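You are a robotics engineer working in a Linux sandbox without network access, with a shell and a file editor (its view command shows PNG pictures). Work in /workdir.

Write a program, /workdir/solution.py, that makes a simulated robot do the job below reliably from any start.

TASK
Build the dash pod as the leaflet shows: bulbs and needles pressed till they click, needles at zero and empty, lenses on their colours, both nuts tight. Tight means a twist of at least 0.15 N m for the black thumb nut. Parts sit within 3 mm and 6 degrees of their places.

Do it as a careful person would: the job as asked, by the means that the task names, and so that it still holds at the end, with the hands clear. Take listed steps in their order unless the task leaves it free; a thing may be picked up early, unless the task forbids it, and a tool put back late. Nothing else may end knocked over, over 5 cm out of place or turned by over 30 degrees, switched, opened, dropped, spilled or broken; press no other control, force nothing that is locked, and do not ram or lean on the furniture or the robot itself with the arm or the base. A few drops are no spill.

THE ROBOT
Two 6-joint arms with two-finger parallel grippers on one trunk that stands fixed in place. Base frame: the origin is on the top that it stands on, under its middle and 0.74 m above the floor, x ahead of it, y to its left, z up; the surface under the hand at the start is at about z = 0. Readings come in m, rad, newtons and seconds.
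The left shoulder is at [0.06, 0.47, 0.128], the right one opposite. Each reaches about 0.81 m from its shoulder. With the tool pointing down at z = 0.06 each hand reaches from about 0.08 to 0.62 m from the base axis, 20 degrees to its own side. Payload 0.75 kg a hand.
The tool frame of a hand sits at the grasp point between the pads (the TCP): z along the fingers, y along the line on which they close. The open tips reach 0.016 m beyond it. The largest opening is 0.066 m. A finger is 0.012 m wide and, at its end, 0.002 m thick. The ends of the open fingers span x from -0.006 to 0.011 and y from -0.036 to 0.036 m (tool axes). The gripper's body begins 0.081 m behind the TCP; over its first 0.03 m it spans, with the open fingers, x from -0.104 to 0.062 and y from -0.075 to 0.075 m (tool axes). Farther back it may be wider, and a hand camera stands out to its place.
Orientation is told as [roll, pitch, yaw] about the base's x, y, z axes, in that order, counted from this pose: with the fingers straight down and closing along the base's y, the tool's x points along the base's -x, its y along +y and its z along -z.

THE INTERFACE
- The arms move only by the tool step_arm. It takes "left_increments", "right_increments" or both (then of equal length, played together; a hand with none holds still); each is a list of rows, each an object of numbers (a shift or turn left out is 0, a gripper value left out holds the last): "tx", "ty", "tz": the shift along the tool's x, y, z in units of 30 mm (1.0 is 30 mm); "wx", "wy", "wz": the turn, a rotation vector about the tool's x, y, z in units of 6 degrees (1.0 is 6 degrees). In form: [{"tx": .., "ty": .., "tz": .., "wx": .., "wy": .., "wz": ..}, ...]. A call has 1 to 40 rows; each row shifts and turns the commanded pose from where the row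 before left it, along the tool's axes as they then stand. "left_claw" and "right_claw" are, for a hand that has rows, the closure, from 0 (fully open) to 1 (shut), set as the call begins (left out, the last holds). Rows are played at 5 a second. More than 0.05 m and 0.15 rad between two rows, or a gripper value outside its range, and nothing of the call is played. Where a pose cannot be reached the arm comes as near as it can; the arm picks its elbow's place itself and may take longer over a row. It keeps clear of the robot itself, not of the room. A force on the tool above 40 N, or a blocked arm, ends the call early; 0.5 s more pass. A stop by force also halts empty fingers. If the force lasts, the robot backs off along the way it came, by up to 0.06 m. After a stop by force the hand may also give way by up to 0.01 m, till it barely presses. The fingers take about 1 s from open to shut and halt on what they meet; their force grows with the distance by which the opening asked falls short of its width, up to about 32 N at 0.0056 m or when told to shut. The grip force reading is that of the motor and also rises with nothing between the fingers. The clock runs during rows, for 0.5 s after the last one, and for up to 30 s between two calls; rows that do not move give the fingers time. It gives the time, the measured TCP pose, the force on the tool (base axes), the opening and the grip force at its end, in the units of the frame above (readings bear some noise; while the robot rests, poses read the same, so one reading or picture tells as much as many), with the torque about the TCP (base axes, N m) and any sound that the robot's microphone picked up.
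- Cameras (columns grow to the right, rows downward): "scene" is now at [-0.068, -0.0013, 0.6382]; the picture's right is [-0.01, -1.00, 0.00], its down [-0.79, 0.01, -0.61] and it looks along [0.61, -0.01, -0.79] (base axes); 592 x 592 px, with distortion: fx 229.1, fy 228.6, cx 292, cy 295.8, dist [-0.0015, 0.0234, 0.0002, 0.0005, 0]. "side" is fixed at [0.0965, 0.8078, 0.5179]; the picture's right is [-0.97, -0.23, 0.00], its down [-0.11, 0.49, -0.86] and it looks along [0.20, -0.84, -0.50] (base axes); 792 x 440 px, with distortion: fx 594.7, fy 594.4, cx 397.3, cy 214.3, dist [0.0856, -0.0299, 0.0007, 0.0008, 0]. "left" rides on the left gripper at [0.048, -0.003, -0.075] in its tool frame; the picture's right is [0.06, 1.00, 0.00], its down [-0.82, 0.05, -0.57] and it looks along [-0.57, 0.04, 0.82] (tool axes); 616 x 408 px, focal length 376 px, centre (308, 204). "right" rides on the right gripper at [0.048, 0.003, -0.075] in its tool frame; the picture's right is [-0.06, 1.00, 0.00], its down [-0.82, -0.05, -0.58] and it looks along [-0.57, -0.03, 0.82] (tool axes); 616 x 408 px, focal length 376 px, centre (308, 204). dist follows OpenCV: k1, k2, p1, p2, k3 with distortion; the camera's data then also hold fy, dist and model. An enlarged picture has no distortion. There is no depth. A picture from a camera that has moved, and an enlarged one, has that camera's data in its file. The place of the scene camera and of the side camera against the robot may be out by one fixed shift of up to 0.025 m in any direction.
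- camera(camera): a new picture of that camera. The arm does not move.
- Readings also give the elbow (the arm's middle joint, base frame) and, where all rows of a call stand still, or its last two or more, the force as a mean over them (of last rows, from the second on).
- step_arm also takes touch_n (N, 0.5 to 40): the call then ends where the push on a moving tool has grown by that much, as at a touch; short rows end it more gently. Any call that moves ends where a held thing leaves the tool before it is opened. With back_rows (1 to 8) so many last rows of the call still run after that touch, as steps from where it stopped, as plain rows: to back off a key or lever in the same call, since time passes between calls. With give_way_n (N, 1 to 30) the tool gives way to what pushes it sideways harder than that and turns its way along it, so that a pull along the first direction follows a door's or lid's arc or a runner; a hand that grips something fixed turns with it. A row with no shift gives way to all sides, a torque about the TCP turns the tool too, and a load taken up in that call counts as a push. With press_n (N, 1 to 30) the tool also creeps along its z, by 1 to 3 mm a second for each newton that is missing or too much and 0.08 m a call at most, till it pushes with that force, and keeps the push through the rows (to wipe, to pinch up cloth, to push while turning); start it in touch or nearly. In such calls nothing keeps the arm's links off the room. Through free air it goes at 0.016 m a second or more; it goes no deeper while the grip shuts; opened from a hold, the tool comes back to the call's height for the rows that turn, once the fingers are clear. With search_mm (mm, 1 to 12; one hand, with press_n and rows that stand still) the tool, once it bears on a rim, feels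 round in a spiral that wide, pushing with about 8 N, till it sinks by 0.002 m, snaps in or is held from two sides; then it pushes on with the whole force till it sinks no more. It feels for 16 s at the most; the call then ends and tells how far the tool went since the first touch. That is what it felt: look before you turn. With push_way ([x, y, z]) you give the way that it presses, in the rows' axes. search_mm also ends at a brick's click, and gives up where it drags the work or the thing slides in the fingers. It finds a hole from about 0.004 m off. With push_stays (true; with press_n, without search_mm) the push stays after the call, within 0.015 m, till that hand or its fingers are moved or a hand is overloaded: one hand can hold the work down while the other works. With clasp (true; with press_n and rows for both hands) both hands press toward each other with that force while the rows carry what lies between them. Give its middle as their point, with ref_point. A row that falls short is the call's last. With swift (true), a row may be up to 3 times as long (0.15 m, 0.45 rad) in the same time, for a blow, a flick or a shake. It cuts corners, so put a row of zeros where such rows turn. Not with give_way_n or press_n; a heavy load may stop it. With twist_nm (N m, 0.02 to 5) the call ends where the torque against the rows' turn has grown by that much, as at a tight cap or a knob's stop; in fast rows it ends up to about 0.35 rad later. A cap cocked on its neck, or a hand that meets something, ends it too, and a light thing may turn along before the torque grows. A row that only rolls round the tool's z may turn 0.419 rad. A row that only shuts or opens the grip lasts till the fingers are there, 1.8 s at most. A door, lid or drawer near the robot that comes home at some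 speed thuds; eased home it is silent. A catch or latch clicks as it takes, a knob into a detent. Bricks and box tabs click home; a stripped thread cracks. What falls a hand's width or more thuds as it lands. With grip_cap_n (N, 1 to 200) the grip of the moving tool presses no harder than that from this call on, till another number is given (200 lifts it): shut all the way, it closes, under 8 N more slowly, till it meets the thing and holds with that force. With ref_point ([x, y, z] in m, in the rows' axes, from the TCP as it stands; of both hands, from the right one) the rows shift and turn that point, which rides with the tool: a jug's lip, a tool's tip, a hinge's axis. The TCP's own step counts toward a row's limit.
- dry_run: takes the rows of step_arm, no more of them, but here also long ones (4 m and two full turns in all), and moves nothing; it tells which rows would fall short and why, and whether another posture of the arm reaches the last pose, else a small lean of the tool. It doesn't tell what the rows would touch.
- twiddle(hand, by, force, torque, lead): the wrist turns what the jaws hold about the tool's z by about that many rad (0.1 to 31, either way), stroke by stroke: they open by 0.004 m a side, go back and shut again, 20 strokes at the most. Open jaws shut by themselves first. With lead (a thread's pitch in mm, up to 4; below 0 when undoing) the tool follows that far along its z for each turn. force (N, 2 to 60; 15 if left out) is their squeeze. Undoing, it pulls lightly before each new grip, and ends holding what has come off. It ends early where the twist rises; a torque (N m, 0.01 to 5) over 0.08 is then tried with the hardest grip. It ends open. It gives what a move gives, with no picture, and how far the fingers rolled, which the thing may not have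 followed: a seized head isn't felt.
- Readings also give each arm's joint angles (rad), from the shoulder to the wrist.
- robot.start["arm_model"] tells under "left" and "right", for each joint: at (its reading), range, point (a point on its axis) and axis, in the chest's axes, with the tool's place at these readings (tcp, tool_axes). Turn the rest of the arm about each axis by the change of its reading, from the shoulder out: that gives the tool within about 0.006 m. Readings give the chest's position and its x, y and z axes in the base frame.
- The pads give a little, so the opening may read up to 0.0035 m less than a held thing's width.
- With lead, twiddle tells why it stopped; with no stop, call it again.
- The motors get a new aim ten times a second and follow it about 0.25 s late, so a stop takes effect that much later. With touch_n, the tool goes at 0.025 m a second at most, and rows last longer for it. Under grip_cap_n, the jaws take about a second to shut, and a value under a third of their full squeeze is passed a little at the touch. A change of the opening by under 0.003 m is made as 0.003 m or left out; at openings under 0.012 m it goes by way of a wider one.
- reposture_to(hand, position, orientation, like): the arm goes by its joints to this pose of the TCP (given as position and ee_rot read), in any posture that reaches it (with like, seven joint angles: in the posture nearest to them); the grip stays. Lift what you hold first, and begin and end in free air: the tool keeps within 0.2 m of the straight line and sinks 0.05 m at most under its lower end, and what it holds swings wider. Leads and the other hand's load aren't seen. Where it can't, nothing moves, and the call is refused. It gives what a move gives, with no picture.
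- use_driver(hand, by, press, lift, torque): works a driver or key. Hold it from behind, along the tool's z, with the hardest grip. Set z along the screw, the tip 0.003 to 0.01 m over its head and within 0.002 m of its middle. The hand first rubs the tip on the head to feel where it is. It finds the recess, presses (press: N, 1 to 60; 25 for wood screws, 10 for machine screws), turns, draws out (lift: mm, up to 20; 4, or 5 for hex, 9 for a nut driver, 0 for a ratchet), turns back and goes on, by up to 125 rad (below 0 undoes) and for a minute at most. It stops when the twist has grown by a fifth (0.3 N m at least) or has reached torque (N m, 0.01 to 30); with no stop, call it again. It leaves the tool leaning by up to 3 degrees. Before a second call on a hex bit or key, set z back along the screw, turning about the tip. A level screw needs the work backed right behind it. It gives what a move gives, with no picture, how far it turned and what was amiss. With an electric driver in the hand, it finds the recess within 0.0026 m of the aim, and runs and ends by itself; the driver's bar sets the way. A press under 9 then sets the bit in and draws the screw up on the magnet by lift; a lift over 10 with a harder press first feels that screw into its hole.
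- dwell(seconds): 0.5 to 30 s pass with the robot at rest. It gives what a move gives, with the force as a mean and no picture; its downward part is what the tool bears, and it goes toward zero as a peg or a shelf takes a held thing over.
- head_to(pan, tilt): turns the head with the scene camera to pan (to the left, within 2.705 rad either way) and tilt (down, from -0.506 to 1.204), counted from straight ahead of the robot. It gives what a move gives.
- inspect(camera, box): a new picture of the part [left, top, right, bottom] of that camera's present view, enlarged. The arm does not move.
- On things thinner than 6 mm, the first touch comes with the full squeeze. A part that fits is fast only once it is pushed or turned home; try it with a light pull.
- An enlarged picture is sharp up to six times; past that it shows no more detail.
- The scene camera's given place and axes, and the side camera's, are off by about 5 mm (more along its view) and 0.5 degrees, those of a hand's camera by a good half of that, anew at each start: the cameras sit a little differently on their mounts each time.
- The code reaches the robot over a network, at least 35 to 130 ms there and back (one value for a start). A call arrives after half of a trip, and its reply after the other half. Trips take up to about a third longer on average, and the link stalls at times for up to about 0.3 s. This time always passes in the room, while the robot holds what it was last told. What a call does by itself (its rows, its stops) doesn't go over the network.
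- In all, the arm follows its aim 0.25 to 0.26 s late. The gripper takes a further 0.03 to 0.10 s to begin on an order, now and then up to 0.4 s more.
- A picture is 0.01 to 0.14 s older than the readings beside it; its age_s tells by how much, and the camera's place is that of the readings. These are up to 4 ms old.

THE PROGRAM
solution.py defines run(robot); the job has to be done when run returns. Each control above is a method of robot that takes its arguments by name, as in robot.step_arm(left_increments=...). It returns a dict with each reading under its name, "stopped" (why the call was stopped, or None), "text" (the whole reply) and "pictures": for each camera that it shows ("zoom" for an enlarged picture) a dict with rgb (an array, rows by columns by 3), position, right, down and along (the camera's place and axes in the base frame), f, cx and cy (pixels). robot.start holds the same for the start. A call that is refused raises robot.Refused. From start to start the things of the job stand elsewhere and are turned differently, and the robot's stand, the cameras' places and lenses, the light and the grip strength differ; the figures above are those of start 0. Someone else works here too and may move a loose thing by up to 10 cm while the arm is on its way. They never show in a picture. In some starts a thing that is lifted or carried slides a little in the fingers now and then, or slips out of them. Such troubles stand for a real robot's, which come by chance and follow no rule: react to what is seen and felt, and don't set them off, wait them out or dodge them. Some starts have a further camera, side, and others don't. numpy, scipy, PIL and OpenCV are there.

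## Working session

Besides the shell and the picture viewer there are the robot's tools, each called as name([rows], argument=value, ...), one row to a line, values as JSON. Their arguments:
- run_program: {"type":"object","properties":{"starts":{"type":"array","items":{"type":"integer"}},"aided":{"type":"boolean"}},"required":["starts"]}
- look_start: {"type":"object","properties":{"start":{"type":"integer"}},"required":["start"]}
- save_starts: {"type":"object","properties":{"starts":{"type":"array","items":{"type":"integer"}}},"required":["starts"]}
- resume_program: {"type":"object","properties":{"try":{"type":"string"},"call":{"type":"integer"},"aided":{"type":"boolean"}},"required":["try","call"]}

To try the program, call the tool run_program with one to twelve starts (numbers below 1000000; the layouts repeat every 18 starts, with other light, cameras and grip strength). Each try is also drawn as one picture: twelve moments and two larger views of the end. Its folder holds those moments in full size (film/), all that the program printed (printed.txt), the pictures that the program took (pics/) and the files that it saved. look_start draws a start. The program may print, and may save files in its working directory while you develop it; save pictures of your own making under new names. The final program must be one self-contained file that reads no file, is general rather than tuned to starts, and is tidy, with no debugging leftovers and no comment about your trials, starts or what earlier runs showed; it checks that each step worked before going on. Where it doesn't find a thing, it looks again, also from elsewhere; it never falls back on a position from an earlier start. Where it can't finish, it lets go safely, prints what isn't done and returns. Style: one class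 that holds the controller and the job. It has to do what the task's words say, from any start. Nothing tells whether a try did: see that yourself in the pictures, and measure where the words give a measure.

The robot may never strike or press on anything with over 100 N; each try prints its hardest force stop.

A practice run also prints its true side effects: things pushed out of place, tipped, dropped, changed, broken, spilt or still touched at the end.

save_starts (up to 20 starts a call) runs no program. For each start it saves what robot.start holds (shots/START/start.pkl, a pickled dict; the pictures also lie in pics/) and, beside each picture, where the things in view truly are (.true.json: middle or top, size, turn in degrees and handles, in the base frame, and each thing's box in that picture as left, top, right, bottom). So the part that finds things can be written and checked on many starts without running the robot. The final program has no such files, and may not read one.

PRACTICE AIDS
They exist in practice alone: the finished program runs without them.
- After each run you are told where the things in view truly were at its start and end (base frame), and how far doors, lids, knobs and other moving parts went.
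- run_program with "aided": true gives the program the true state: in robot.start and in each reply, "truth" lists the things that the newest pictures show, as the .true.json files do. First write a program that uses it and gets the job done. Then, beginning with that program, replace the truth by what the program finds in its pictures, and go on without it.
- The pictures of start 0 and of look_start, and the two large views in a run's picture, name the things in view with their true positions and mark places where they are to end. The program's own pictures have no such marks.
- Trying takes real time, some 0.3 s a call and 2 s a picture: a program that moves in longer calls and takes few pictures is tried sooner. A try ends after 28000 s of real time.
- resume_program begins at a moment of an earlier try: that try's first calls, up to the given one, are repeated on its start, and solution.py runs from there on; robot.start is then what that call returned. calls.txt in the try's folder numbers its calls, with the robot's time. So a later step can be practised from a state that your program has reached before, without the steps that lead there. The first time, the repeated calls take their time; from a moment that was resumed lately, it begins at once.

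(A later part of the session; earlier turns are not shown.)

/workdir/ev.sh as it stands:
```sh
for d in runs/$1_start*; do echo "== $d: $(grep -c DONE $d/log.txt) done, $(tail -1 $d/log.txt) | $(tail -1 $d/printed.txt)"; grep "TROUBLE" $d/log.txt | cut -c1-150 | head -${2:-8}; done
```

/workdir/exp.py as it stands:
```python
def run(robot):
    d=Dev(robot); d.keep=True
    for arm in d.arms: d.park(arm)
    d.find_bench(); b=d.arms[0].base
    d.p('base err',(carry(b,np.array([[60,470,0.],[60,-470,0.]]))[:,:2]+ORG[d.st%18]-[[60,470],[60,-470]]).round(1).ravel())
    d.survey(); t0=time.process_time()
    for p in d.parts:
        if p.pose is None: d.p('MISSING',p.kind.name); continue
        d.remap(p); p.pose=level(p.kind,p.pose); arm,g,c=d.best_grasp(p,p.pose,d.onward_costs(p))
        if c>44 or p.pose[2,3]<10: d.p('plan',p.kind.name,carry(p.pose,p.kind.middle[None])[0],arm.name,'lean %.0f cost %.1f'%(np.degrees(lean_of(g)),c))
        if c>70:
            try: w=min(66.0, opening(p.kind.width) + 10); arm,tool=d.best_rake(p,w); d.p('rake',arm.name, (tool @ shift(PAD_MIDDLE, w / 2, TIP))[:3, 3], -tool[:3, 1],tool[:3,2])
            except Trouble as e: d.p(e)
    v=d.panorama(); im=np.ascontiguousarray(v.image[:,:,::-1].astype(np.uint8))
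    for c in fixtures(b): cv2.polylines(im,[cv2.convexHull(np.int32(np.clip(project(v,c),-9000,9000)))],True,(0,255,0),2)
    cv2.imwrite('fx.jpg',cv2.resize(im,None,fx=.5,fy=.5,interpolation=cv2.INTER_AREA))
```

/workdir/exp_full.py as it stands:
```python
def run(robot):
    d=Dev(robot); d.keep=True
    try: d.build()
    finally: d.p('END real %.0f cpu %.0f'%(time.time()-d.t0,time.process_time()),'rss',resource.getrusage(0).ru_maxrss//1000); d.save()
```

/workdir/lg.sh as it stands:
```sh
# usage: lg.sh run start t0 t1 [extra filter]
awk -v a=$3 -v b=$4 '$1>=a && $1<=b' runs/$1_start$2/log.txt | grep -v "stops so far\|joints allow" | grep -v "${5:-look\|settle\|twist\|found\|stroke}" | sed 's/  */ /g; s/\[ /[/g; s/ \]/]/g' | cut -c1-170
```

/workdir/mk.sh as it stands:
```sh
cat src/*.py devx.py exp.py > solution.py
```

run_program(starts=[81,19], aided=true)

```text
start 81: the program ran to its end; ended at 24 s after 29 calls; force stops 0; side effects: none; picture: runs/038_start81/film.png
truly, at the start (base frame, m): green lamp lens middle [0.265, 0.251, 0.027], turned 66.0 degrees; blue lamp lens middle [0.215, 0.15, 0.027], turned -90.0 degrees; red lamp lens middle [0.287, 0.312, 0.027], turned -104.0 degrees; orange lamp lens middle [0.215, 0.202, 0.027], turned -90.0 degrees; speedometer middle [0.291, 0.162, 0.027], turned -134.0 degrees; fuel gauge middle [0.361, 0.341, 0.027], turned 135.0 degrees; dash pod cover middle [0.311, -0.248, 0.034], turned -90.0 degrees; dash bulb middle [0.103, 0.336, 0.006], turned 8.0 degrees; dash bulb middle [0.12, 0.236, 0.018], turned 54.0 degrees; dash bulb middle [0.175, 0.185, 0.018], turned 55.0 degrees; dash bulb middle [0.099, 0.173, 0.006], turned 155.0 degrees; dash bulb middle [0.15, 0.135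, 0.025], turned -90.0 degrees; long needle middle [0.149, -0.174, 0.017], turned -90.0 degrees; short needle middle [0.189, -0.199, 0.017], turned 96.0 degrees; black thumb nut middle [0.139, -0.346, 0.019], turned 180.0 degrees; black thumb nut middle [0.207, -0.269, 0.019], turned 9.0 degrees
truly, at the end (base frame, m): green lamp lens middle [0.265, 0.251, 0.027], turned 66.0 degrees; blue lamp lens middle [0.215, 0.15, 0.027], turned -90.0 degrees; red lamp lens middle [0.287, 0.312, 0.027], turned -104.0 degrees; orange lamp lens middle [0.215, 0.202, 0.027], turned -90.0 degrees; speedometer middle [0.291, 0.162, 0.027], turned -134.0 degrees; fuel gauge middle [0.361, 0.341, 0.027], turned 135.0 degrees; dash pod cover middle [0.311, -0.248, 0.034], turned -90.0 degrees; dash bulb middle [0.103, 0.336, 0.006], turned 8.0 degrees; dash bulb middle [0.12, 0.236, 0.018], turned 54.0 degrees; dash bulb middle [0.175, 0.185, 0.018], turned 55.0 degrees; dash bulb middle [0.099, 0.173, 0.006], turned 155.0 degrees; dash bulb middle [0.15, 0.135, 0.025], turned -90.0 degrees; long needle middle [0.149, -0.174, 0.017], turned -90.0 degrees; short needle middle [0.189, -0.199, 0.017], turned 96.0 degrees; black thumb nut middle [0.139, -0.346, 0.019], turned 180.0 degrees; black thumb nut middle [0.207, -0.269, 0.019], turned 9.0 degrees

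start 19: the program ran to its end; ended at 22 s after 25 calls; force stops 0; side effects: none; picture: runs/038_start19/film.png
truly, at the start (base frame, m): green lamp lens middle [0.326, 0.201, 0.027], turned -123.0 degrees; blue lamp lens middle [0.315, 0.1, 0.027], turned -90.0 degrees; red lamp lens middle [0.328, 0.308, 0.015], turned -135.0 degrees; orange lamp lens middle [0.315, 0.152, 0.027], turned -90.0 degrees; speedometer middle [0.44, 0.111, 0.027], turned -140.0 degrees; fuel gauge middle [0.404, 0.311, 0.021], turned -109.0 degrees; dash pod cover middle [0.411, -0.298, 0.034], turned -90.0 degrees; dash bulb middle [0.19, 0.235, 0.006], turned 162.0 degrees; dash bulb middle [0.224, 0.219, 0.018], turned -82.0 degrees; dash bulb middle [0.22, 0.155, 0.018], turned 167.0 degrees; dash bulb middle [0.194, 0.12, 0.006], turned 147.0 degrees; dash bulb middle [0.235, 0.066, 0.018], turned -105.0 degrees; long needle middle [0.217, -0.179, 0.017], turned 140.0 degrees; short needle middle [0.251, -0.283, 0.017], turned -177.0 degrees; black thumb nut middle [0.251, -0.397, 0.019], turned 119.0 degrees; black thumb nut middle [0.326, -0.4, 0.019], turned -128.0 degrees
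truly, at the end (base frame, m): green lamp lens middle [0.326, 0.201, 0.027], turned -123.0 degrees; blue lamp lens middle [0.315, 0.1, 0.027], turned -90.0 degrees; red lamp lens middle [0.328, 0.308, 0.015], turned -135.0 degrees; orange lamp lens middle [0.315, 0.152, 0.027], turned -90.0 degrees; speedometer middle [0.44, 0.111, 0.027], turned -140.0 degrees; fuel gauge middle [0.404, 0.311, 0.021], turned -109.0 degrees; dash pod cover middle [0.411, -0.298, 0.034], turned -90.0 degrees; dash bulb middle [0.19, 0.235, 0.006], turned 162.0 degrees; dash bulb middle [0.224, 0.219, 0.018], turned -82.0 degrees; dash bulb middle [0.22, 0.155, 0.018], turned 167.0 degrees; dash bulb middle [0.194, 0.12, 0.006], turned 147.0 degrees; dash bulb middle [0.235, 0.066, 0.018], turned -105.0 degrees; long needle middle [0.217, -0.179, 0.017], turned 140.0 degrees; short needle middle [0.251, -0.283, 0.017], turned -177.0 degrees; black thumb nut middle [0.251, -0.397, 0.019], turned 119.0 degrees; black thumb nut middle [0.326, -0.4, 0.019], turned -128.0 degrees
```

```bash
cd /workdir && for s in 81 19; do grep -v "found" runs/038_start$s/log.txt | cut -c1-150; done
```

```text
10 foot 0.9080793857574463 [11.46 -1.19 -0.  ]
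10 foot 0.8691847324371338 [13.86 -5.33 -0.  ]
10 base err [ 1.5 -0.   0.8 -0. ]
10 plan bulb [-146.77  345.91    6.09] left lean 0 cost inf
10 rake left [-140.72  363.29    4.25] [-0.79 -0.62 -0.  ] [-0.21  0.27 -0.94]
10 plan bulb [-150.83  182.5     6.1 ] left lean 0 cost 85.4
10 rake left [-150.78  164.61    4.24] [-0.86  0.51 -0.  ] [ 0.09  0.15 -0.98]
10 foot 0.781094491481781 [-27.45   6.7   -0.  ]
10 foot 0.8481012582778931 [-26.65   3.25  -0.  ]
10 base err [ 1.5 -0.2  0.9 -0.2]
10 plan bulb [-160.23  294.17    6.1 ] left lean -52 cost 6.7
10 plan bulb [-155.82  179.7     6.1 ] left lean 90 cost 42.2
10 plan red lens [-21.95 367.89  15.2 ] left lean 20 cost 2.8
10 plan fuel gauge [ 52.84 369.27  23.53] left lean -30 cost 5.1
```

```bash
cd /workdir && cp exp_full.py exp.py && sh mk.sh && cp -r src tmp/src_039
```

```text
(no output)
```

run_program(starts=[99,107,88,91,92,93,95,101], aided=true)

```text
start 99: the program ran to its end; ended at 1964 s after 1177 calls; force stops 0; side effects: none; picture: runs/039_start99/film.png
truly, at the start (base frame, m): green lamp lens middle [0.265, 0.251, 0.027], turned 66.0 degrees; blue lamp lens middle [0.215, 0.15, 0.027], turned -90.0 degrees; red lamp lens middle [0.287, 0.312, 0.027], turned -104.0 degrees; orange lamp lens middle [0.215, 0.202, 0.027], turned -90.0 degrees; speedometer middle [0.291, 0.162, 0.027], turned -134.0 degrees; fuel gauge middle [0.361, 0.341, 0.027], turned 135.0 degrees; dash pod cover middle [0.311, -0.248, 0.034], turned -90.0 degrees; dash bulb middle [0.103, 0.336, 0.006], turned 8.0 degrees; dash bulb middle [0.12, 0.236, 0.018], turned 54.0 degrees; dash bulb middle [0.175, 0.185, 0.018], turned 55.0 degrees; dash bulb middle [0.099, 0.173, 0.006], turned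 155.0 degrees; dash bulb middle [0.15, 0.135, 0.025], turned -90.0 degrees; long needle middle [0.149, -0.174, 0.017], turned -90.0 degrees; short needle middle [0.189, -0.199, 0.017], turned 96.0 degrees; black thumb nut middle [0.139, -0.346, 0.019], turned 180.0 degrees; black thumb nut middle [0.207, -0.269, 0.019], turned 9.0 degrees
truly, at the end (base frame, m): green lamp lens middle [0.223, 0.04, 0.041], turned 106.0 degrees; blue lamp lens middle [0.223, 0.006, 0.041], turned -39.0 degrees; red lamp lens middle [0.223, -0.027, 0.041], turned 103.0 degrees; orange lamp lens middle [0.223, -0.061, 0.041], turned 136.0 degrees; speedometer middle [0.276, 0.018, 0.041], turned -90.0 degrees; fuel gauge middle [0.282, -0.064, 0.041], turned -92.0 degrees; dash pod cover middle [0.261, -0.011, 0.06], turned -90.0 degrees; dash bulb middle [0.223, 0.04, 0.039], turned -166.0 degrees; dash bulb middle [0.256, -0.028, 0.039], turned 168.0 degrees; dash bulb middle [0.223, -0.028, 0.039], turned 179.0 degrees; dash bulb middle [0.223, 0.006, 0.039], turned 165.0 degrees; dash bulb middle [0.223, -0.062, 0.039], turned -138.0 degrees; long needle middle [0.27, 0.021, 0.055], turned -90.0 degrees; short needle middle [0.282, -0.056, 0.055], turned -91.0 degrees; black thumb nut middle [0.275, -0.107, 0.072], turned 28.0 degrees; black thumb nut middle [0.276, 0.085, 0.072], turned 124.0 degrees
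Trouble: the bulb sits askew in the hand
The dash pod is built.

start 107: the program ran to its end; ended at 1512 s after 912 calls; force stops 0; side effects: none; picture: runs/039_start107/film.png
truly, at the start (base frame, m): green lamp lens middle [0.266, 0.253, 0.027], turned -165.0 degrees; blue lamp lens middle [0.191, 0.138, 0.027], turned 32.0 degrees; red lamp lens middle [0.222, 0.36, 0.015], turned -60.0 degrees; orange lamp lens middle [0.215, 0.202, 0.027], turned -90.0 degrees; speedometer middle [0.351, 0.212, 0.027], turned 176.0 degrees; fuel gauge middle [0.409, 0.335, 0.021], turned 73.0 degrees; dash pod cover middle [0.311, -0.248, 0.034], turned -90.0 degrees; dash bulb middle [0.16, 0.372, 0.006], turned 175.0 degrees; dash bulb middle [0.078, 0.306, 0.006], turned -133.0 degrees; dash bulb middle [0.092, 0.157, 0.006], turned -167.0 degrees; dash bulb middle [0.15, 0.175, 0.025], turned -90.0 degrees; dash bulb middle [0.113, 0.114, 0.018], turned 61.0 degrees; long needle middle [0.137, -0.166, 0.017], turned 85.0 degrees; short needle middle [0.174, -0.23, 0.017], turned 81.0 degrees; black thumb nut middle [0.124, -0.274, 0.019], turned -154.0 degrees; black thumb nut middle [0.229, -0.303, 0.019], turned -92.0 degrees
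truly, at the end (base frame, m): green lamp lens middle [0.223, 0.041, 0.041], turned -175.0 degrees; blue lamp lens middle [0.223, 0.007, 0.041], turned 105.0 degrees; red lamp lens middle [0.223, -0.027, 0.041], turned -44.0 degrees; orange lamp lens middle [0.222, -0.061, 0.041], turned 144.0 degrees; speedometer middle [0.275, 0.018, 0.041], turned -90.0 degrees; fuel gauge middle [0.281, -0.064, 0.041], turned -91.0 degrees; dash pod cover middle [0.26, -0.011, 0.06], turned -90.0 degrees; dash bulb middle [0.255, -0.027, 0.039], turned -159.0 degrees; dash bulb middle [0.222, 0.007, 0.039], turned 60.0 degrees; dash bulb middle [0.223, 0.041, 0.039], turned -120.0 degrees; long needle middle [0.27, 0.021, 0.055], turned -90.0 degrees; short needle middle [0.281, -0.056, 0.055], turned -91.0 degrees; black thumb nut middle [0.275, -0.106, 0.072], turned -78.0 degrees; black thumb nut middle [0.276, 0.086, 0.072], turned -36.0 degrees
The dash pod is built.

start 88: the program ran to its end; ended at 563 s after 331 calls; force stops 0; side effects: none; picture: runs/039_start88/film.png
truly, at the start (base frame, m): green lamp lens middle [0.294, 0.193, 0.027], turned -132.0 degrees; blue lamp lens middle [0.303, 0.116, 0.027], turned 20.0 degrees; red lamp lens middle [0.349, 0.289, 0.027], turned 32.0 degrees; orange lamp lens middle [0.315, 0.152, 0.027], turned -90.0 degrees; speedometer middle [0.41, 0.133, 0.027], turned -90.0 degrees; fuel gauge middle [0.37, 0.234, 0.027], turned 163.0 degrees; dash pod cover middle [0.411, -0.298, 0.034], turned -90.0 degrees; dash bulb middle [0.236, 0.309, 0.006], turned 82.0 degrees; dash bulb middle [0.25, 0.205, 0.025], turned -90.0 degrees; dash bulb middle [0.226, 0.134, 0.018], turned -42.0 degrees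; dash bulb middle [0.25, 0.125, 0.025], turned -90.0 degrees; dash bulb middle [0.25, 0.085, 0.025], turned -90.0 degrees; long needle middle [0.249, -0.21, 0.017], turned 60.0 degrees; short needle middle [0.244, -0.296, 0.017], turned -140.0 degrees; black thumb nut middle [0.241, -0.38, 0.019], turned 34.0 degrees; black thumb nut middle [0.319, -0.403, 0.019], turned 50.0 degrees
truly, at the end (base frame, m): green lamp lens middle [0.294, 0.193, 0.027], turned -132.0 degrees; blue lamp lens middle [0.303, 0.116, 0.027], turned 20.0 degrees; red lamp lens middle [0.349, 0.289, 0.027], turned 32.0 degrees; orange lamp lens middle [0.251, -0.008, 0.027], turned 42.0 degrees; speedometer middle [0.41, 0.133, 0.027], turned -90.0 degrees; fuel gauge middle [0.37, 0.234, 0.027], turned 163.0 degrees; dash pod cover middle [0.411, -0.298, 0.034], turned -90.0 degrees; dash bulb middle [0.323, -0.043, 0.039], turned -165.0 degrees; dash bulb middle [0.323, -0.077, 0.039], turned 45.0 degrees; dash bulb middle [0.323, -0.009, 0.039], turned 119.0 degrees; dash bulb middle [0.356, -0.077, 0.039], turned 12.0 degrees; dash bulb middle [0.323, -0.111, 0.039], turned -15.0 degrees; long needle middle [0.249, -0.21, 0.017], turned 60.0 degrees; short needle middle [0.244, -0.296, 0.017], turned -140.0 degrees; black thumb nut middle [0.241, -0.38, 0.019], turned 34.0 degrees; black thumb nut middle [0.319, -0.403, 0.019], turned 50.0 degrees
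Trouble: the orange lens has slid in the hand
Trouble: the left arm cannot go straight to its goal
Trouble: the left arm cannot go straight to its goal
Trouble: the left arm cannot go straight to its goal
Trouble: the left arm cannot go straight to its goal
Trouble: the left arm cannot go straight to its goal
Trouble: the left arm cannot go straight to its goal
Trouble: the left arm cannot go straight to its goal
Trouble: the left arm cannot go straight to its goal
Trouble: the left arm cannot go straight to its goal
Trouble: the left arm cannot go straight to its goal
Trouble: the left arm cannot go straight to its goal
Not done: orange lens, red lens, blue lens, green lens, fuel gauge, speedometer, short needle, long needle, cover, nut, nut

start 91: the program ran to its end; ended at 2211 s after 1488 calls; force stops 0; side effects: none; picture: runs/039_start91/film.png
truly, at the start (base frame, m): green lamp lens middle [0.326, 0.201, 0.027], turned -123.0 degrees; blue lamp lens middle [0.315, 0.1, 0.027], turned -90.0 degrees; red lamp lens middle [0.328, 0.308, 0.015], turned -135.0 degrees; orange lamp lens middle [0.315, 0.152, 0.027], turned -90.0 degrees; speedometer middle [0.44, 0.111, 0.027], turned -140.0 degrees; fuel gauge middle [0.405, 0.311, 0.021], turned -109.0 degrees; dash pod cover middle [0.411, -0.298, 0.034], turned -90.0 degrees; dash bulb middle [0.19, 0.235, 0.006], turned 162.0 degrees; dash bulb middle [0.224, 0.218, 0.018], turned -82.0 degrees; dash bulb middle [0.22, 0.155, 0.018], turned 167.0 degrees; dash bulb middle [0.194, 0.12, 0.006], turned 147.0 degrees; dash bulb middle [0.235, 0.066, 0.018], turned -105.0 degrees; long needle middle [0.217, -0.179, 0.017], turned 139.0 degrees; short needle middle [0.251, -0.283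, 0.017], turned -177.0 degrees; black thumb nut middle [0.251, -0.397, 0.019], turned 119.0 degrees; black thumb nut middle [0.326, -0.4, 0.019], turned -128.0 degrees
truly, at the end (base frame, m): green lamp lens middle [0.334, -0.01, 0.041], turned -56.0 degrees; blue lamp lens middle [0.334, -0.044, 0.041], turned -105.0 degrees; red lamp lens middle [0.333, -0.078, 0.041], turned -41.0 degrees; orange lamp lens middle [0.333, -0.112, 0.041], turned -148.0 degrees; speedometer middle [0.387, -0.032, 0.041], turned -91.0 degrees; fuel gauge middle [0.392, -0.115, 0.041], turned -90.0 degrees; dash pod cover middle [0.373, -0.062, 0.06], turned -91.0 degrees; dash bulb middle [0.333, -0.112, 0.039], turned 134.0 degrees; dash bulb middle [0.334, -0.078, 0.039], turned -166.0 degrees; dash bulb middle [0.367, -0.078, 0.039], turned 165.0 degrees; dash bulb middle [0.335, -0.01, 0.039], turned 29.0 degrees; dash bulb middle [0.334, -0.044, 0.039], turned 148.0 degrees; long needle middle [0.381, -0.029, 0.055], turned -92.0 degrees; short needle middle [0.392, -0.107, 0.055], turned -91.0 degrees; black thumb nut middle [0.254, -0.396, 0.019], turned 118.0 degrees; black thumb nut middle [0.388, 0.034, 0.072], turned 20.0 degrees
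Trouble: the bulb sits askew in the hand
Trouble: the orange lens is not where it was
Trouble: the blue lens has not gone into its seat
Trouble: the left arm was stopped: stopped in row 4 (left hand): the force on the tool changed by as much as was asked; the commanded pose now lies on the row's line, as far along as the tool got
Trouble: the nut is not between the fingers
Trouble: the left hand could not be calibrated
Trouble: the right arm has no free way
Trouble: the nut is not between the fingers
Trouble: the nut is not between the fingers
Trouble: the nut is not where it was
Trouble: the nut is not where it was
Trouble: the nut is not where it was
Trouble: the nut is not where it was
Trouble: the nut is not where it was
Trouble: the nut is not where it was
Trouble: the nut is not where it was
Trouble: the nut is not where it was
Trouble: the nut is not where it was
Trouble: the nut is not where it was
Trouble: the nut is not where it was
Trouble: the nut is not where it was
Not done: nut

start 92: the program ran to its end; ended at 1671 s after 1006 calls; force stops 0; side effects: none; picture: runs/039_start92/film.png
truly, at the start (base frame, m): green lamp lens middle [0.361, 0.221, 0.027], turned 21.0 degrees; blue lamp lens middle [0.295, 0.082, 0.027], turned -2.0 degrees; red lamp lens middle [0.29, 0.251, 0.027], turned -5.0 degrees; orange lamp lens middle [0.33, 0.178, 0.027], turned -50.0 degrees; speedometer middle [0.426, 0.112, 0.027], turned 89.0 degrees; fuel gauge middle [0.446, 0.194, 0.027], turned -134.0 degrees; dash pod cover middle [0.411, -0.298, 0.034], turned -90.0 degrees; dash bulb middle [0.246, 0.277, 0.018], turned 8.0 degrees; dash bulb middle [0.229, 0.205, 0.018], turned 13.0 degrees; dash bulb middle [0.213, 0.13, 0.018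], turned 27.0 degrees; dash bulb middle [0.145, 0.2, 0.006], turned -34.0 degrees; dash bulb middle [0.236, 0.043, 0.018], turned 123.0 degrees; long needle middle [0.211, -0.144, 0.017], turned -142.0 degrees; short needle middle [0.26, -0.225, 0.017], turned -48.0 degrees; black thumb nut middle [0.228, -0.321, 0.019], turned 35.0 degrees; black thumb nut middle [0.321, -0.301, 0.019], turned -50.0 degrees
truly, at the end (base frame, m): green lamp lens middle [0.323, -0.008, 0.041], turned 42.0 degrees; blue lamp lens middle [0.323, -0.043, 0.041], turned -156.0 degrees; red lamp lens middle [0.323, -0.076, 0.041], turned 78.0 degrees; orange lamp lens middle [0.323, -0.111, 0.041], turned 31.0 degrees; speedometer middle [0.376, -0.031, 0.041], turned -91.0 degrees; fuel gauge middle [0.382, -0.112, 0.041], turned -92.0 degrees; dash pod cover middle [0.36, -0.06, 0.06], turned -90.0 degrees; dash bulb middle [0.323, -0.043, 0.039], turned 165.0 degrees; dash bulb middle [0.323, -0.009, 0.039], turned 134.0 degrees; dash bulb middle [0.356, -0.077, 0.039], turned 166.0 degrees; dash bulb middle [0.323, -0.111, 0.039], turned 46.0 degrees; dash bulb middle [0.323, -0.077, 0.039], turned -178.0 degrees; long needle middle [0.37, -0.028, 0.055], turned -90.0 degrees; short needle middle [0.382, -0.105, 0.055], turned -90.0 degrees; black thumb nut middle [0.376, -0.156, 0.072], turned -82.0 degrees; black thumb nut middle [0.376, 0.036, 0.072], turned 13.0 degrees
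Trouble: the long needle is not where it was
The dash pod is built.

start 93: the program ran to its end; ended at 1726 s after 1031 calls; force stops 0; side effects: none; picture: runs/039_start93/film.png
truly, at the start (base frame, m): green lamp lens middle [0.345, 0.353, 0.027], turned -5.0 degrees; blue lamp lens middle [0.311, 0.24, 0.027], turned 27.0 degrees; red lamp lens middle [0.307, 0.466, 0.01], turned 2.0 degrees; orange lamp lens middle [0.315, 0.302, 0.027], turned -90.0 degrees; speedometer middle [0.41, 0.283, 0.027], turned -90.0 degrees; fuel gauge middle [0.403, 0.436, 0.027], turned -60.0 degrees; dash pod cover middle [0.447, -0.243, 0.031], turned 4.0 degrees; dash bulb middle [0.256, 0.428, 0.018], turned -86.0 degrees; dash bulb middle [0.201, 0.314, 0.006], turned -154.0 degrees; dash bulb middle [0.215, 0.265, 0.018], turned 45.0 degrees; dash bulb middle [0.25, 0.275, 0.025], turned -90.0 degrees; dash bulb middle [0.224, 0.207, 0.018], turned -23.0 degrees; long needle middle [0.171, 0.017, 0.005], turned -56.0 degrees; short needle middle [0.255, -0.069, 0.017], turned -150.0 degrees; black thumb nut middle [0.255, -0.205, 0.019], turned 11.0 degrees; black thumb nut middle [0.309, -0.183, 0.019], turned -175.0 degrees
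truly, at the end (base frame, m): green lamp lens middle [0.322, 0.141, 0.041], turned -81.0 degrees; blue lamp lens middle [0.322, 0.107, 0.041], turned 121.0 degrees; red lamp lens middle [0.322, 0.073, 0.041], turned -89.0 degrees; orange lamp lens middle [0.322, 0.039, 0.041], turned 157.0 degrees; speedometer middle [0.375, 0.12, 0.041], turned -90.0 degrees; fuel gauge middle [0.381, 0.037, 0.041], turned -90.0 degrees; dash pod cover middle [0.36, 0.089, 0.06], turned -90.0 degrees; dash bulb middle [0.322, 0.107, 0.039], turned 30.0 degrees; dash bulb middle [0.322, 0.141, 0.039], turned 75.0 degrees; dash bulb middle [0.322, 0.073, 0.039], turned 166.0 degrees; dash bulb middle [0.322, 0.039, 0.039], turned -146.0 degrees; dash bulb middle [0.355, 0.073, 0.039], turned 61.0 degrees; long needle middle [0.369, 0.122, 0.055], turned -90.0 degrees; short needle middle [0.381, 0.044, 0.055], turned -90.0 degrees; black thumb nut middle [0.375, -0.006, 0.072], turned 46.0 degrees; black thumb nut middle [0.375, 0.186, 0.072], turned -179.0 degrees
Trouble: the nut is not where it was
The dash pod is built.

start 95: the program ran to its end; ended at 1602 s after 999 calls; force stops 0; side effects: none; picture: runs/039_start95/film.png
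truly, at the start (base frame, m): green lamp lens middle [0.326, 0.342, 0.027], turned -165.0 degrees; blue lamp lens middle [0.258, 0.214, 0.027], turned -136.0 degrees; red lamp lens middle [0.298, 0.421, 0.01], turned -4.0 degrees; orange lamp lens middle [0.249, 0.276, 0.027], turned 51.0 degrees; speedometer middle [0.343, 0.232, 0.027], turned -172.0 degrees; fuel gauge middle [0.384, 0.362, 0.027], turned -37.0 degrees; dash pod cover middle [0.398, -0.276, 0.032], turned 176.0 degrees; dash bulb middle [0.217, 0.406, 0.006], turned -127.0 degrees; dash bulb middle [0.199, 0.363, 0.018], turned -89.0 degrees; dash bulb middle [0.166, 0.272, 0.018], turned -67.0 degrees; dash bulb middle [0.2, 0.225, 0.025], turned -90.0 degrees; dash bulb middle [0.168, 0.159, 0.018], turned 28.0 degrees; long needle middle [0.171, -0.088, 0.017], turned 118.0 degrees; short needle middle [0.216, -0.113, 0.017], turned -111.0 degrees; black thumb nut middle [0.202, -0.204, 0.019], turned -130.0 degrees; black thumb nut middle [0.255, -0.255, 0.019], turned -90.0 degrees
truly, at the end (base frame, m): green lamp lens middle [0.272, 0.091, 0.041], turned 63.0 degrees; blue lamp lens middle [0.272, 0.057, 0.041], turned 82.0 degrees; red lamp lens middle [0.273, 0.023, 0.041], turned -60.0 degrees; orange lamp lens middle [0.272, -0.012, 0.041], turned -139.0 degrees; speedometer middle [0.325, 0.069, 0.041], turned -90.0 degrees; fuel gauge middle [0.331, -0.014, 0.041], turned -91.0 degrees; dash pod cover middle [0.31, 0.039, 0.06], turned -90.0 degrees; dash bulb middle [0.272, 0.091, 0.039], turned 37.0 degrees; dash bulb middle [0.305, 0.023, 0.039], turned 179.0 degrees; dash bulb middle [0.272, -0.011, 0.039], turned -99.0 degrees; dash bulb middle [0.272, 0.023, 0.039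], turned 15.0 degrees; long needle middle [0.32, 0.072, 0.055], turned -90.0 degrees; short needle middle [0.331, -0.007, 0.055], turned -91.0 degrees; black thumb nut middle [0.326, 0.136, 0.072], turned 113.0 degrees; black thumb nut middle [0.325, -0.056, 0.072], turned 146.0 degrees
Trouble: the green lens is not where it was
Trouble: the cover is not where it was
Trouble: the cover sits askew in the hand
The dash pod is built.

start 101: the program ran to its end; ended at 1563 s after 963 calls; force stops 0; side effects: none; picture: runs/039_start101/film.png
truly, at the start (base frame, m): green lamp lens middle [0.32, 0.392, 0.027], turned -47.0 degrees; blue lamp lens middle [0.315, 0.25, 0.027], turned -90.0 degrees; red lamp lens middle [0.291, 0.467, 0.01], turned 0.0 degrees; orange lamp lens middle [0.357, 0.339, 0.027], turned -175.0 degrees; speedometer middle [0.381, 0.263, 0.027], turned -22.0 degrees; fuel gauge middle [0.505, 0.405, 0.021], turned -93.0 degrees; dash pod cover middle [0.411, -0.148, 0.034], turned -90.0 degrees; dash bulb middle [0.245, 0.433, 0.018], turned -37.0 degrees; dash bulb middle [0.276, 0.377, 0.018], turned -45.0 degrees; dash bulb middle [0.165, 0.35, 0.006], turned 146.0 degrees; dash bulb middle [0.273, 0.311, 0.018], turned 40.0 degrees; dash bulb middle [0.227, 0.277, 0.018], turned 23.0 degrees; long needle middle [0.216, -0.067, 0.017], turned -26.0 degrees; short needle middle [0.277, -0.147, 0.017], turned -162.0 degrees; black thumb nut middle [0.212, -0.184, 0.019], turned -150.0 degrees; black thumb nut middle [0.312, -0.233, 0.019], turned 136.0 degrees
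truly, at the end (base frame, m): green lamp lens middle [0.323, 0.141, 0.041], turned 175.0 degrees; blue lamp lens middle [0.323, 0.107, 0.041], turned -31.0 degrees; red lamp lens middle [0.323, 0.073, 0.041], turned -150.0 degrees; orange lamp lens middle [0.323, 0.039, 0.041], turned 27.0 degrees; speedometer middle [0.376, 0.119, 0.041], turned -90.0 degrees; fuel gauge middle [0.382, 0.037, 0.041], turned -90.0 degrees; dash pod cover middle [0.36, 0.09, 0.06], turned -90.0 degrees; dash bulb middle [0.356, 0.073, 0.039], turned 61.0 degrees; dash bulb middle [0.323, 0.073, 0.039], turned -165.0 degrees; dash bulb middle [0.323, 0.141, 0.039], turned -136.0 degrees; dash bulb middle [0.323, 0.107, 0.039], turned -14.0 degrees; long needle middle [0.37, 0.121, 0.055], turned -90.0 degrees; short needle middle [0.382, 0.044, 0.055], turned -90.0 degrees; black thumb nut middle [0.376, -0.006, 0.072], turned -66.0 degrees; black thumb nut middle [0.376, 0.186, 0.072], turned 119.0 degrees
The dash pod is built.
```

```bash
cd /workdir && sh ev.sh 039 2>&1 | cut -c1-200 | head -60
```

```text
== runs/039_start101: 16 done, 1563 END real 2171 cpu 103 rss 326 | The dash pod is built.
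== runs/039_start107: 16 done, 1512 END real 2209 cpu 99 rss 280 | The dash pod is built.
== runs/039_start88: 5 done, 563 END real 592 cpu 42 rss 263 | Not done: orange lens, red lens, blue lens, green lens, fuel gauge, speedometer, short needle, long needle, cover, nut, nut
540 TROUBLE the orange lens has slid in the hand
540 TROUBLE the left arm cannot go straight to its goal
540 TROUBLE the left arm cannot go straight to its goal
540 TROUBLE the left arm cannot go straight to its goal
540 TROUBLE the left arm cannot go straight to its goal
540 TROUBLE the left arm cannot go straight to its goal
540 TROUBLE the left arm cannot go straight to its goal
540 TROUBLE the left arm cannot go straight to its goal
== runs/039_start91: 15 done, 2211 END real 2877 cpu 151 rss 378 | Not done: nut
237 TROUBLE the bulb sits askew in the hand
688 TROUBLE the orange lens is not where it was
898 TROUBLE the blue lens has not gone into its seat
1464 TROUBLE the left arm was stopped: stopped in row 4 (left hand): the force on the tool changed by as much as was asked; the commanded pose now lie
1619 TROUBLE the nut is not between the fingers
1680 TROUBLE the left hand could not be calibrated
1790 TROUBLE the right arm has no free way
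1824 TROUBLE the nut is not between the fingers
== runs/039_start92: 16 done, 1670 END real 2279 cpu 102 rss 372 | The dash pod is built.
1016 TROUBLE the long needle is not where it was
== runs/039_start93: 16 done, 1725 END real 2441 cpu 105 rss 377 | The dash pod is built.
1470 TROUBLE the nut is not where it was
== runs/039_start95: 16 done, 1602 END real 2204 cpu 114 rss 353 | The dash pod is built.
741 TROUBLE the green lens is not where it was
1036 TROUBLE the cover is not where it was
1074 TROUBLE the cover sits askew in the hand
== runs/039_start99: 16 done, 1964 END real 2624 cpu 122 rss 389 | The dash pod is built.
749 TROUBLE the bulb sits askew in the hand
```

```bash
cd /workdir; sh lg.sh 039 88 505 541 "found" | head -14; echo; sh lg.sh 039 91 1395 1700 "found\|twist" | head -75
```

```text
509 seat #57 bulb s0.78 l0.71 c0.71 [106, 88] moved [-0.1 0.1 0.5 0.1 0.9 0.2] at [-27.2 51.1 27.5] err [-0.1 0.1 0.7] tilt 1/0 yaw 0/119.0
509 DONE bulb [-0.06 0.12 0.53 0.14 0.87 0.2] real 545 cpu 39
509 ===== orange lens
509 grasp orange lens left lean 20 cost 3.5 
515 look left share 0.96 [-0.11 -0.04 0.15 0.3 -0.67 0.79]
515 refit #58 orange lens s0.81 l0.77 c0.91 [106, 110] moved [-0.1 -0.1 0.1 -0.1 -0.1 -0.] at [-35. 212.1 11.9] err [-0.1 0. 0.2] tilt 0/0 yaw 74/-90.0
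519 look left share 1.00 [0.14 -0.01 0.05 0.29 0.14 0.6]
519 refit #59 orange lens s0.75 l0.69 c0.76 [106, 110] moved [-0. 0.1 0. 0. -0.1 -0.] at [-35. 212.1 12.] err [-0.1 0.1 0.2] tilt 0/0 yaw 74/-90.0
522 settle [0.82 0.56 0.49] [0. 0. 0.] [1. -0.5 3.6]
525 settle [-0.19 0.27 0.2] [0.49 0.33 0.29] [-0.3 0.1 2.7]
526 closed [0.53 -0.47 -0.31 -0.09 0.18 -0.01] w 19.4 F [2.11 -1.49 3.53]
529 look left share 1.00 [-0.12 -0.13 0.16 -0.97 -0.32 -0.48]
529 grip #60 orange lens s0.63 l0.54 c0.63 [49, 76] moved [0.1 0.1 -0.2 -0.1 0. 0.] at [-35.1 210.6 42.5] err [-0.2 -0.3 -0.2] tilt 0/1 yaw 73/-90.0
540 look left share 0.73 [-0.48 0.27 0.06 -1.64 -2.14 -0.07]

1395 look right share 0.83 [-0.23 0.07 0.02 0.98 0.59 0.74]
1407 grasp nut left lean 0 cost -97.2 
1426 look left share 0.92 [-0.06 0.3 0.21 -0.03 0.55 -1.]
1426 refit #157 nut s0.48 l0.48 c0.61 [0, 132] moved [0.3 0.1 -0. 0. 0. 0.] at [-97.9 62.2 12.9] err [0.1 0.2 0.9] tilt 0/0 yaw -16/91.0
1430 look left share 0.83 [-0.36 0.36 -0.84 1.58 0.34 2.5]
1430 refit #158 nut s0.49 l0.49 c0.82 [0, 133] moved [-0.2 0. -0.3 -0.1 0.3 -0.2] at [-98.2 62.2 12.6] err [-0.2 0.2 0.6] tilt 0/0 yaw -16/91.0
1434 settle [-2.21 0.41 1.41] [0. 0. 0.] [1.3 -2.2 3.9]
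1437 settle [0.98 0.6 -0.38] [-1.33 0.25 0.85] [0.5 0.5 3.5]
1439 closed [-1.42 -0.46 -0.36 0.21 -0.55 0.04] w 22.4 F [-0.88 2.38 2.3]
1442 look left share 0.77 [0.26 0.58 0.26 0.86 0.22 -0.78]
1442 grip #159 nut s0.55 l0.55 c0.74 [0, 87] moved [-0. 0. -0.2 -0. 0. 0.] at [-98.1 62.3 39.8] err [-0.2 0.2 -0.2] tilt 1/1 yaw -16/91.0
1454 look left share 0.81 [-0.12 0.25 -0.09 0.86 0.61 -0.67]
1454 grip #160 nut s0.52 l0.52 c0.80 [0, 87] moved [0. 0. -0.1 0.1 0. 0.] at [25. 92.8 101.1] err [-0.1 -0.2 0.1] tilt 1/1 yaw -75/32.0
1456 look left share 0.81 [-0.21 -0.11 -0.2 -0.55 -1.01 0.61]
1456 grip #161 nut s0.47 l0.47 c0.86 [0, 87] moved [0. 0. -0.1 -0. 0. -0.] at [23.7 94.8 79.2] err [-0.3 -0.2 0.2] tilt 0/0 yaw -75/32.0
1458 settle [0.91 2.48 -1.48] [0. 0. 0.] [0.7 -1.8 4.3]
1461 settle [-0.76 1.42 -1.44] [0.54 1.49 -0.89] [1.6 -2.5 3.5]
1463 REPLY {'stopped': "stopped in row 4 (left hand): the force on the tool changed by as much as was asked; the commanded pose now lies on the row's line, as far along a
1464 TROUBLE the left arm was stopped: stopped in row 4 (left hand): the force on the tool changed by as much as was asked; the commanded pose now lies on the row's line,
1467 ===== nut
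1469 look left share 0.81 [-0.08 0.36 0. 0.32 -0.6 0.42]
1469 grip #162 nut s0.49 l0.49 c0.84 [0, 88] moved [-0.1 0.4 0.2 0. 0. 0.] at [25.2 96.4 90.2] err [0.2 -0.6 1.2] tilt 1/1 yaw -75/28.0
1471 look left share 0.83 [0.06 0.3 -0.08 0.26 -0.14 1.46]
1471 grip #163 nut s0.51 l0.51 c0.88 [0, 88] moved [0. 0.1 -0. -0. 0. 0.] at [25.1 96.5 77.3] err [0.1 -0.6 1.3] tilt 1/1 yaw -75/28.0
1474 settle [0.36 -0.43 -0.57] [0. 0. 0.] [0.7 -0.8 16.]
1475 pushed 3 [-0.4 0.37 0.46 0.2 0.25 0.09] w 22.1 F [1.4 -1.7 19.7]
1483 sunk 1.9927102068241709 [0.2 1. -2.7]
1490 look left share 0.82 [0.35 -0.85 0.31 0.1 0.55 -0.27]
1493 settle [1.92 -0.58 9.1] [0. 0. 0.] [1.2 -2.3 3.4]
1496 settle [0.51 -0.05 6.78] [1.15 -0.35 1.5] [0.8 -2.5 3.5]
1500 settle [0.58 -0.51 7.58] [1.46 -0.38 3.] [1.7 -3.1 3.1]
1503 settle [-0.67 -1.9 6.65] [1.81 -0.69 4.5] [2.3 -4.3 2.7]
1510 stroke 6.25 0.07 [24.26 96.84 85.88]
1518 look left share 0.87 [0.38 -0.77 0.35 -0.01 0.18 0.11]
1520 settle [1.24 1.19 11.27] [0. 0. 0.] [2.2 -3.9 2.9]
1524 settle [1.63 -0.99 8.8] [0.74 0.71 1.5] [3.6 -4.5 2.9]
1527 settle [-0.29 -1.67 6.39] [1.72 0.12 3.] [-2.8 3.1 1.2]
1531 settle [0.32 -0.38 4.48] [1.55 -0.89 4.5] [0.4 -0.5 2.7]
1538 stroke 5.13591539835673 0.05 [25.04 96.33 87.31]
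1545 look left share 0.77 [0.45 -0.64 0.33 -0.02 -0.28 0.92]
1547 settle [1.94 -1.74 11.05] [0. 0. 0.] [-5.4 6.6 -1.4]
1551 settle [-1.85 0.84 6.62] [1.17 -1.05 1.5] [2.5 -1.9 3.7]
1554 settle [0.67 -0.47 6.12] [0.06 -0.55 3.] [2.2 -4.3 1.9]
1557 settle [-0.01 -0.84 4.94] [0.46 -0.83 4.5] [2. -3. 3.3]
1565 stroke 4.021830796713459 0.06 [24.64 96.68 85.01]
1572 look left share 0.84 [-0.37 0.81 -0.44 -0.36 -1.06 1.08]
1575 settle [1.48 -0.51 10.97] [0. 0. 0.] [1.5 -3.3 3.]
1578 settle [0.19 1.1 6.77] [0.89 -0.3 1.5] [1.8 -1.3 3.7]
1581 settle [0.96 -1.4 12.01] [1.01 0.36 3.] [4.8 -8.4 2.2]
1585 settle [-1.67 -2.49 7.13] [1.58 -0.48 4.5] [3.4 -3.8 2.7]
1592 stroke 2.907746195070189 0.04 [22.85 97.91 82.17]
1600 look left share 0.14 [-0.66 -0.47 0.66 3.18 3.44 2.24]
1604 settle [19.9 12.65 10.37] [0. 0. 0.] [-5.6 -1.5 6.4]
1608 settle [16.91 10.47 3.95] [1.5 1.5 1.5] [-0.5 -9.7 12.6]
1612 settle [16. 7.78 0.71] [3. 3. 3.] [-1.2 -6.8 13.5]
1617 settle [14.52 6.89 -2.7] [4.5 4.5 3.43] [-2.6 -4.4 15.3]
1619 TROUBLE the nut is not between the fingers
1630 foot 0.8553539514541626 [-14.12 4.12 -0.]
1630 foot 0.8218822479248047 [-12.59 -0.22 -0.]
1630 ===== nut
1680 look left share 0.30 [-11.44 0.71 -0.72 -7.43 7.37 -0.23]
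1680 look left share 0.23 [-26.21 7.84 -0.72 -37.26 -46.17 10.96]
1680 look left share 0.27 [0.99 -3.24 8.85 18.67 5.04 -3.38]
1680 look left share 0.44 [0.55 -4.54 3.01 7.34 1.55 0.9]
1680 look left share 0.30 [-7.03 -11.04 5.24 26.1 -13.62 17.1]
1680 look left share 0.36 [2.68 -20.08 2.88 -3.83 16.42 8.89]
1680 look left share 0.19 [-27.16 -24.02 10.58 -37.58 2.59 -17.45]
1680 look left share 0.44 [7.66 29.68 -10.65 -11.7 50.92 -5.45]
1680 look left share 0.21 [0.05 -19.95 -5.1 -26.32 1.41 11.04]
1680 look left share 0.22 [6.65 3.46 -11.35 -12.02 -14.73 19.94]
1680 look left share 0.33 [-14.27 -13.31 -6.87 23.62 -44.02 25.72]
1680 look left share 0.27 [1.96 19.4 7.19 -4.36 45.48 46.04]
1680 look left share 0.17 [15.24 -4.05 -6.56 -7.35 5.37 40.34]
1680 TROUBLE the left hand could not be calibrated
1690 ===== nut
```

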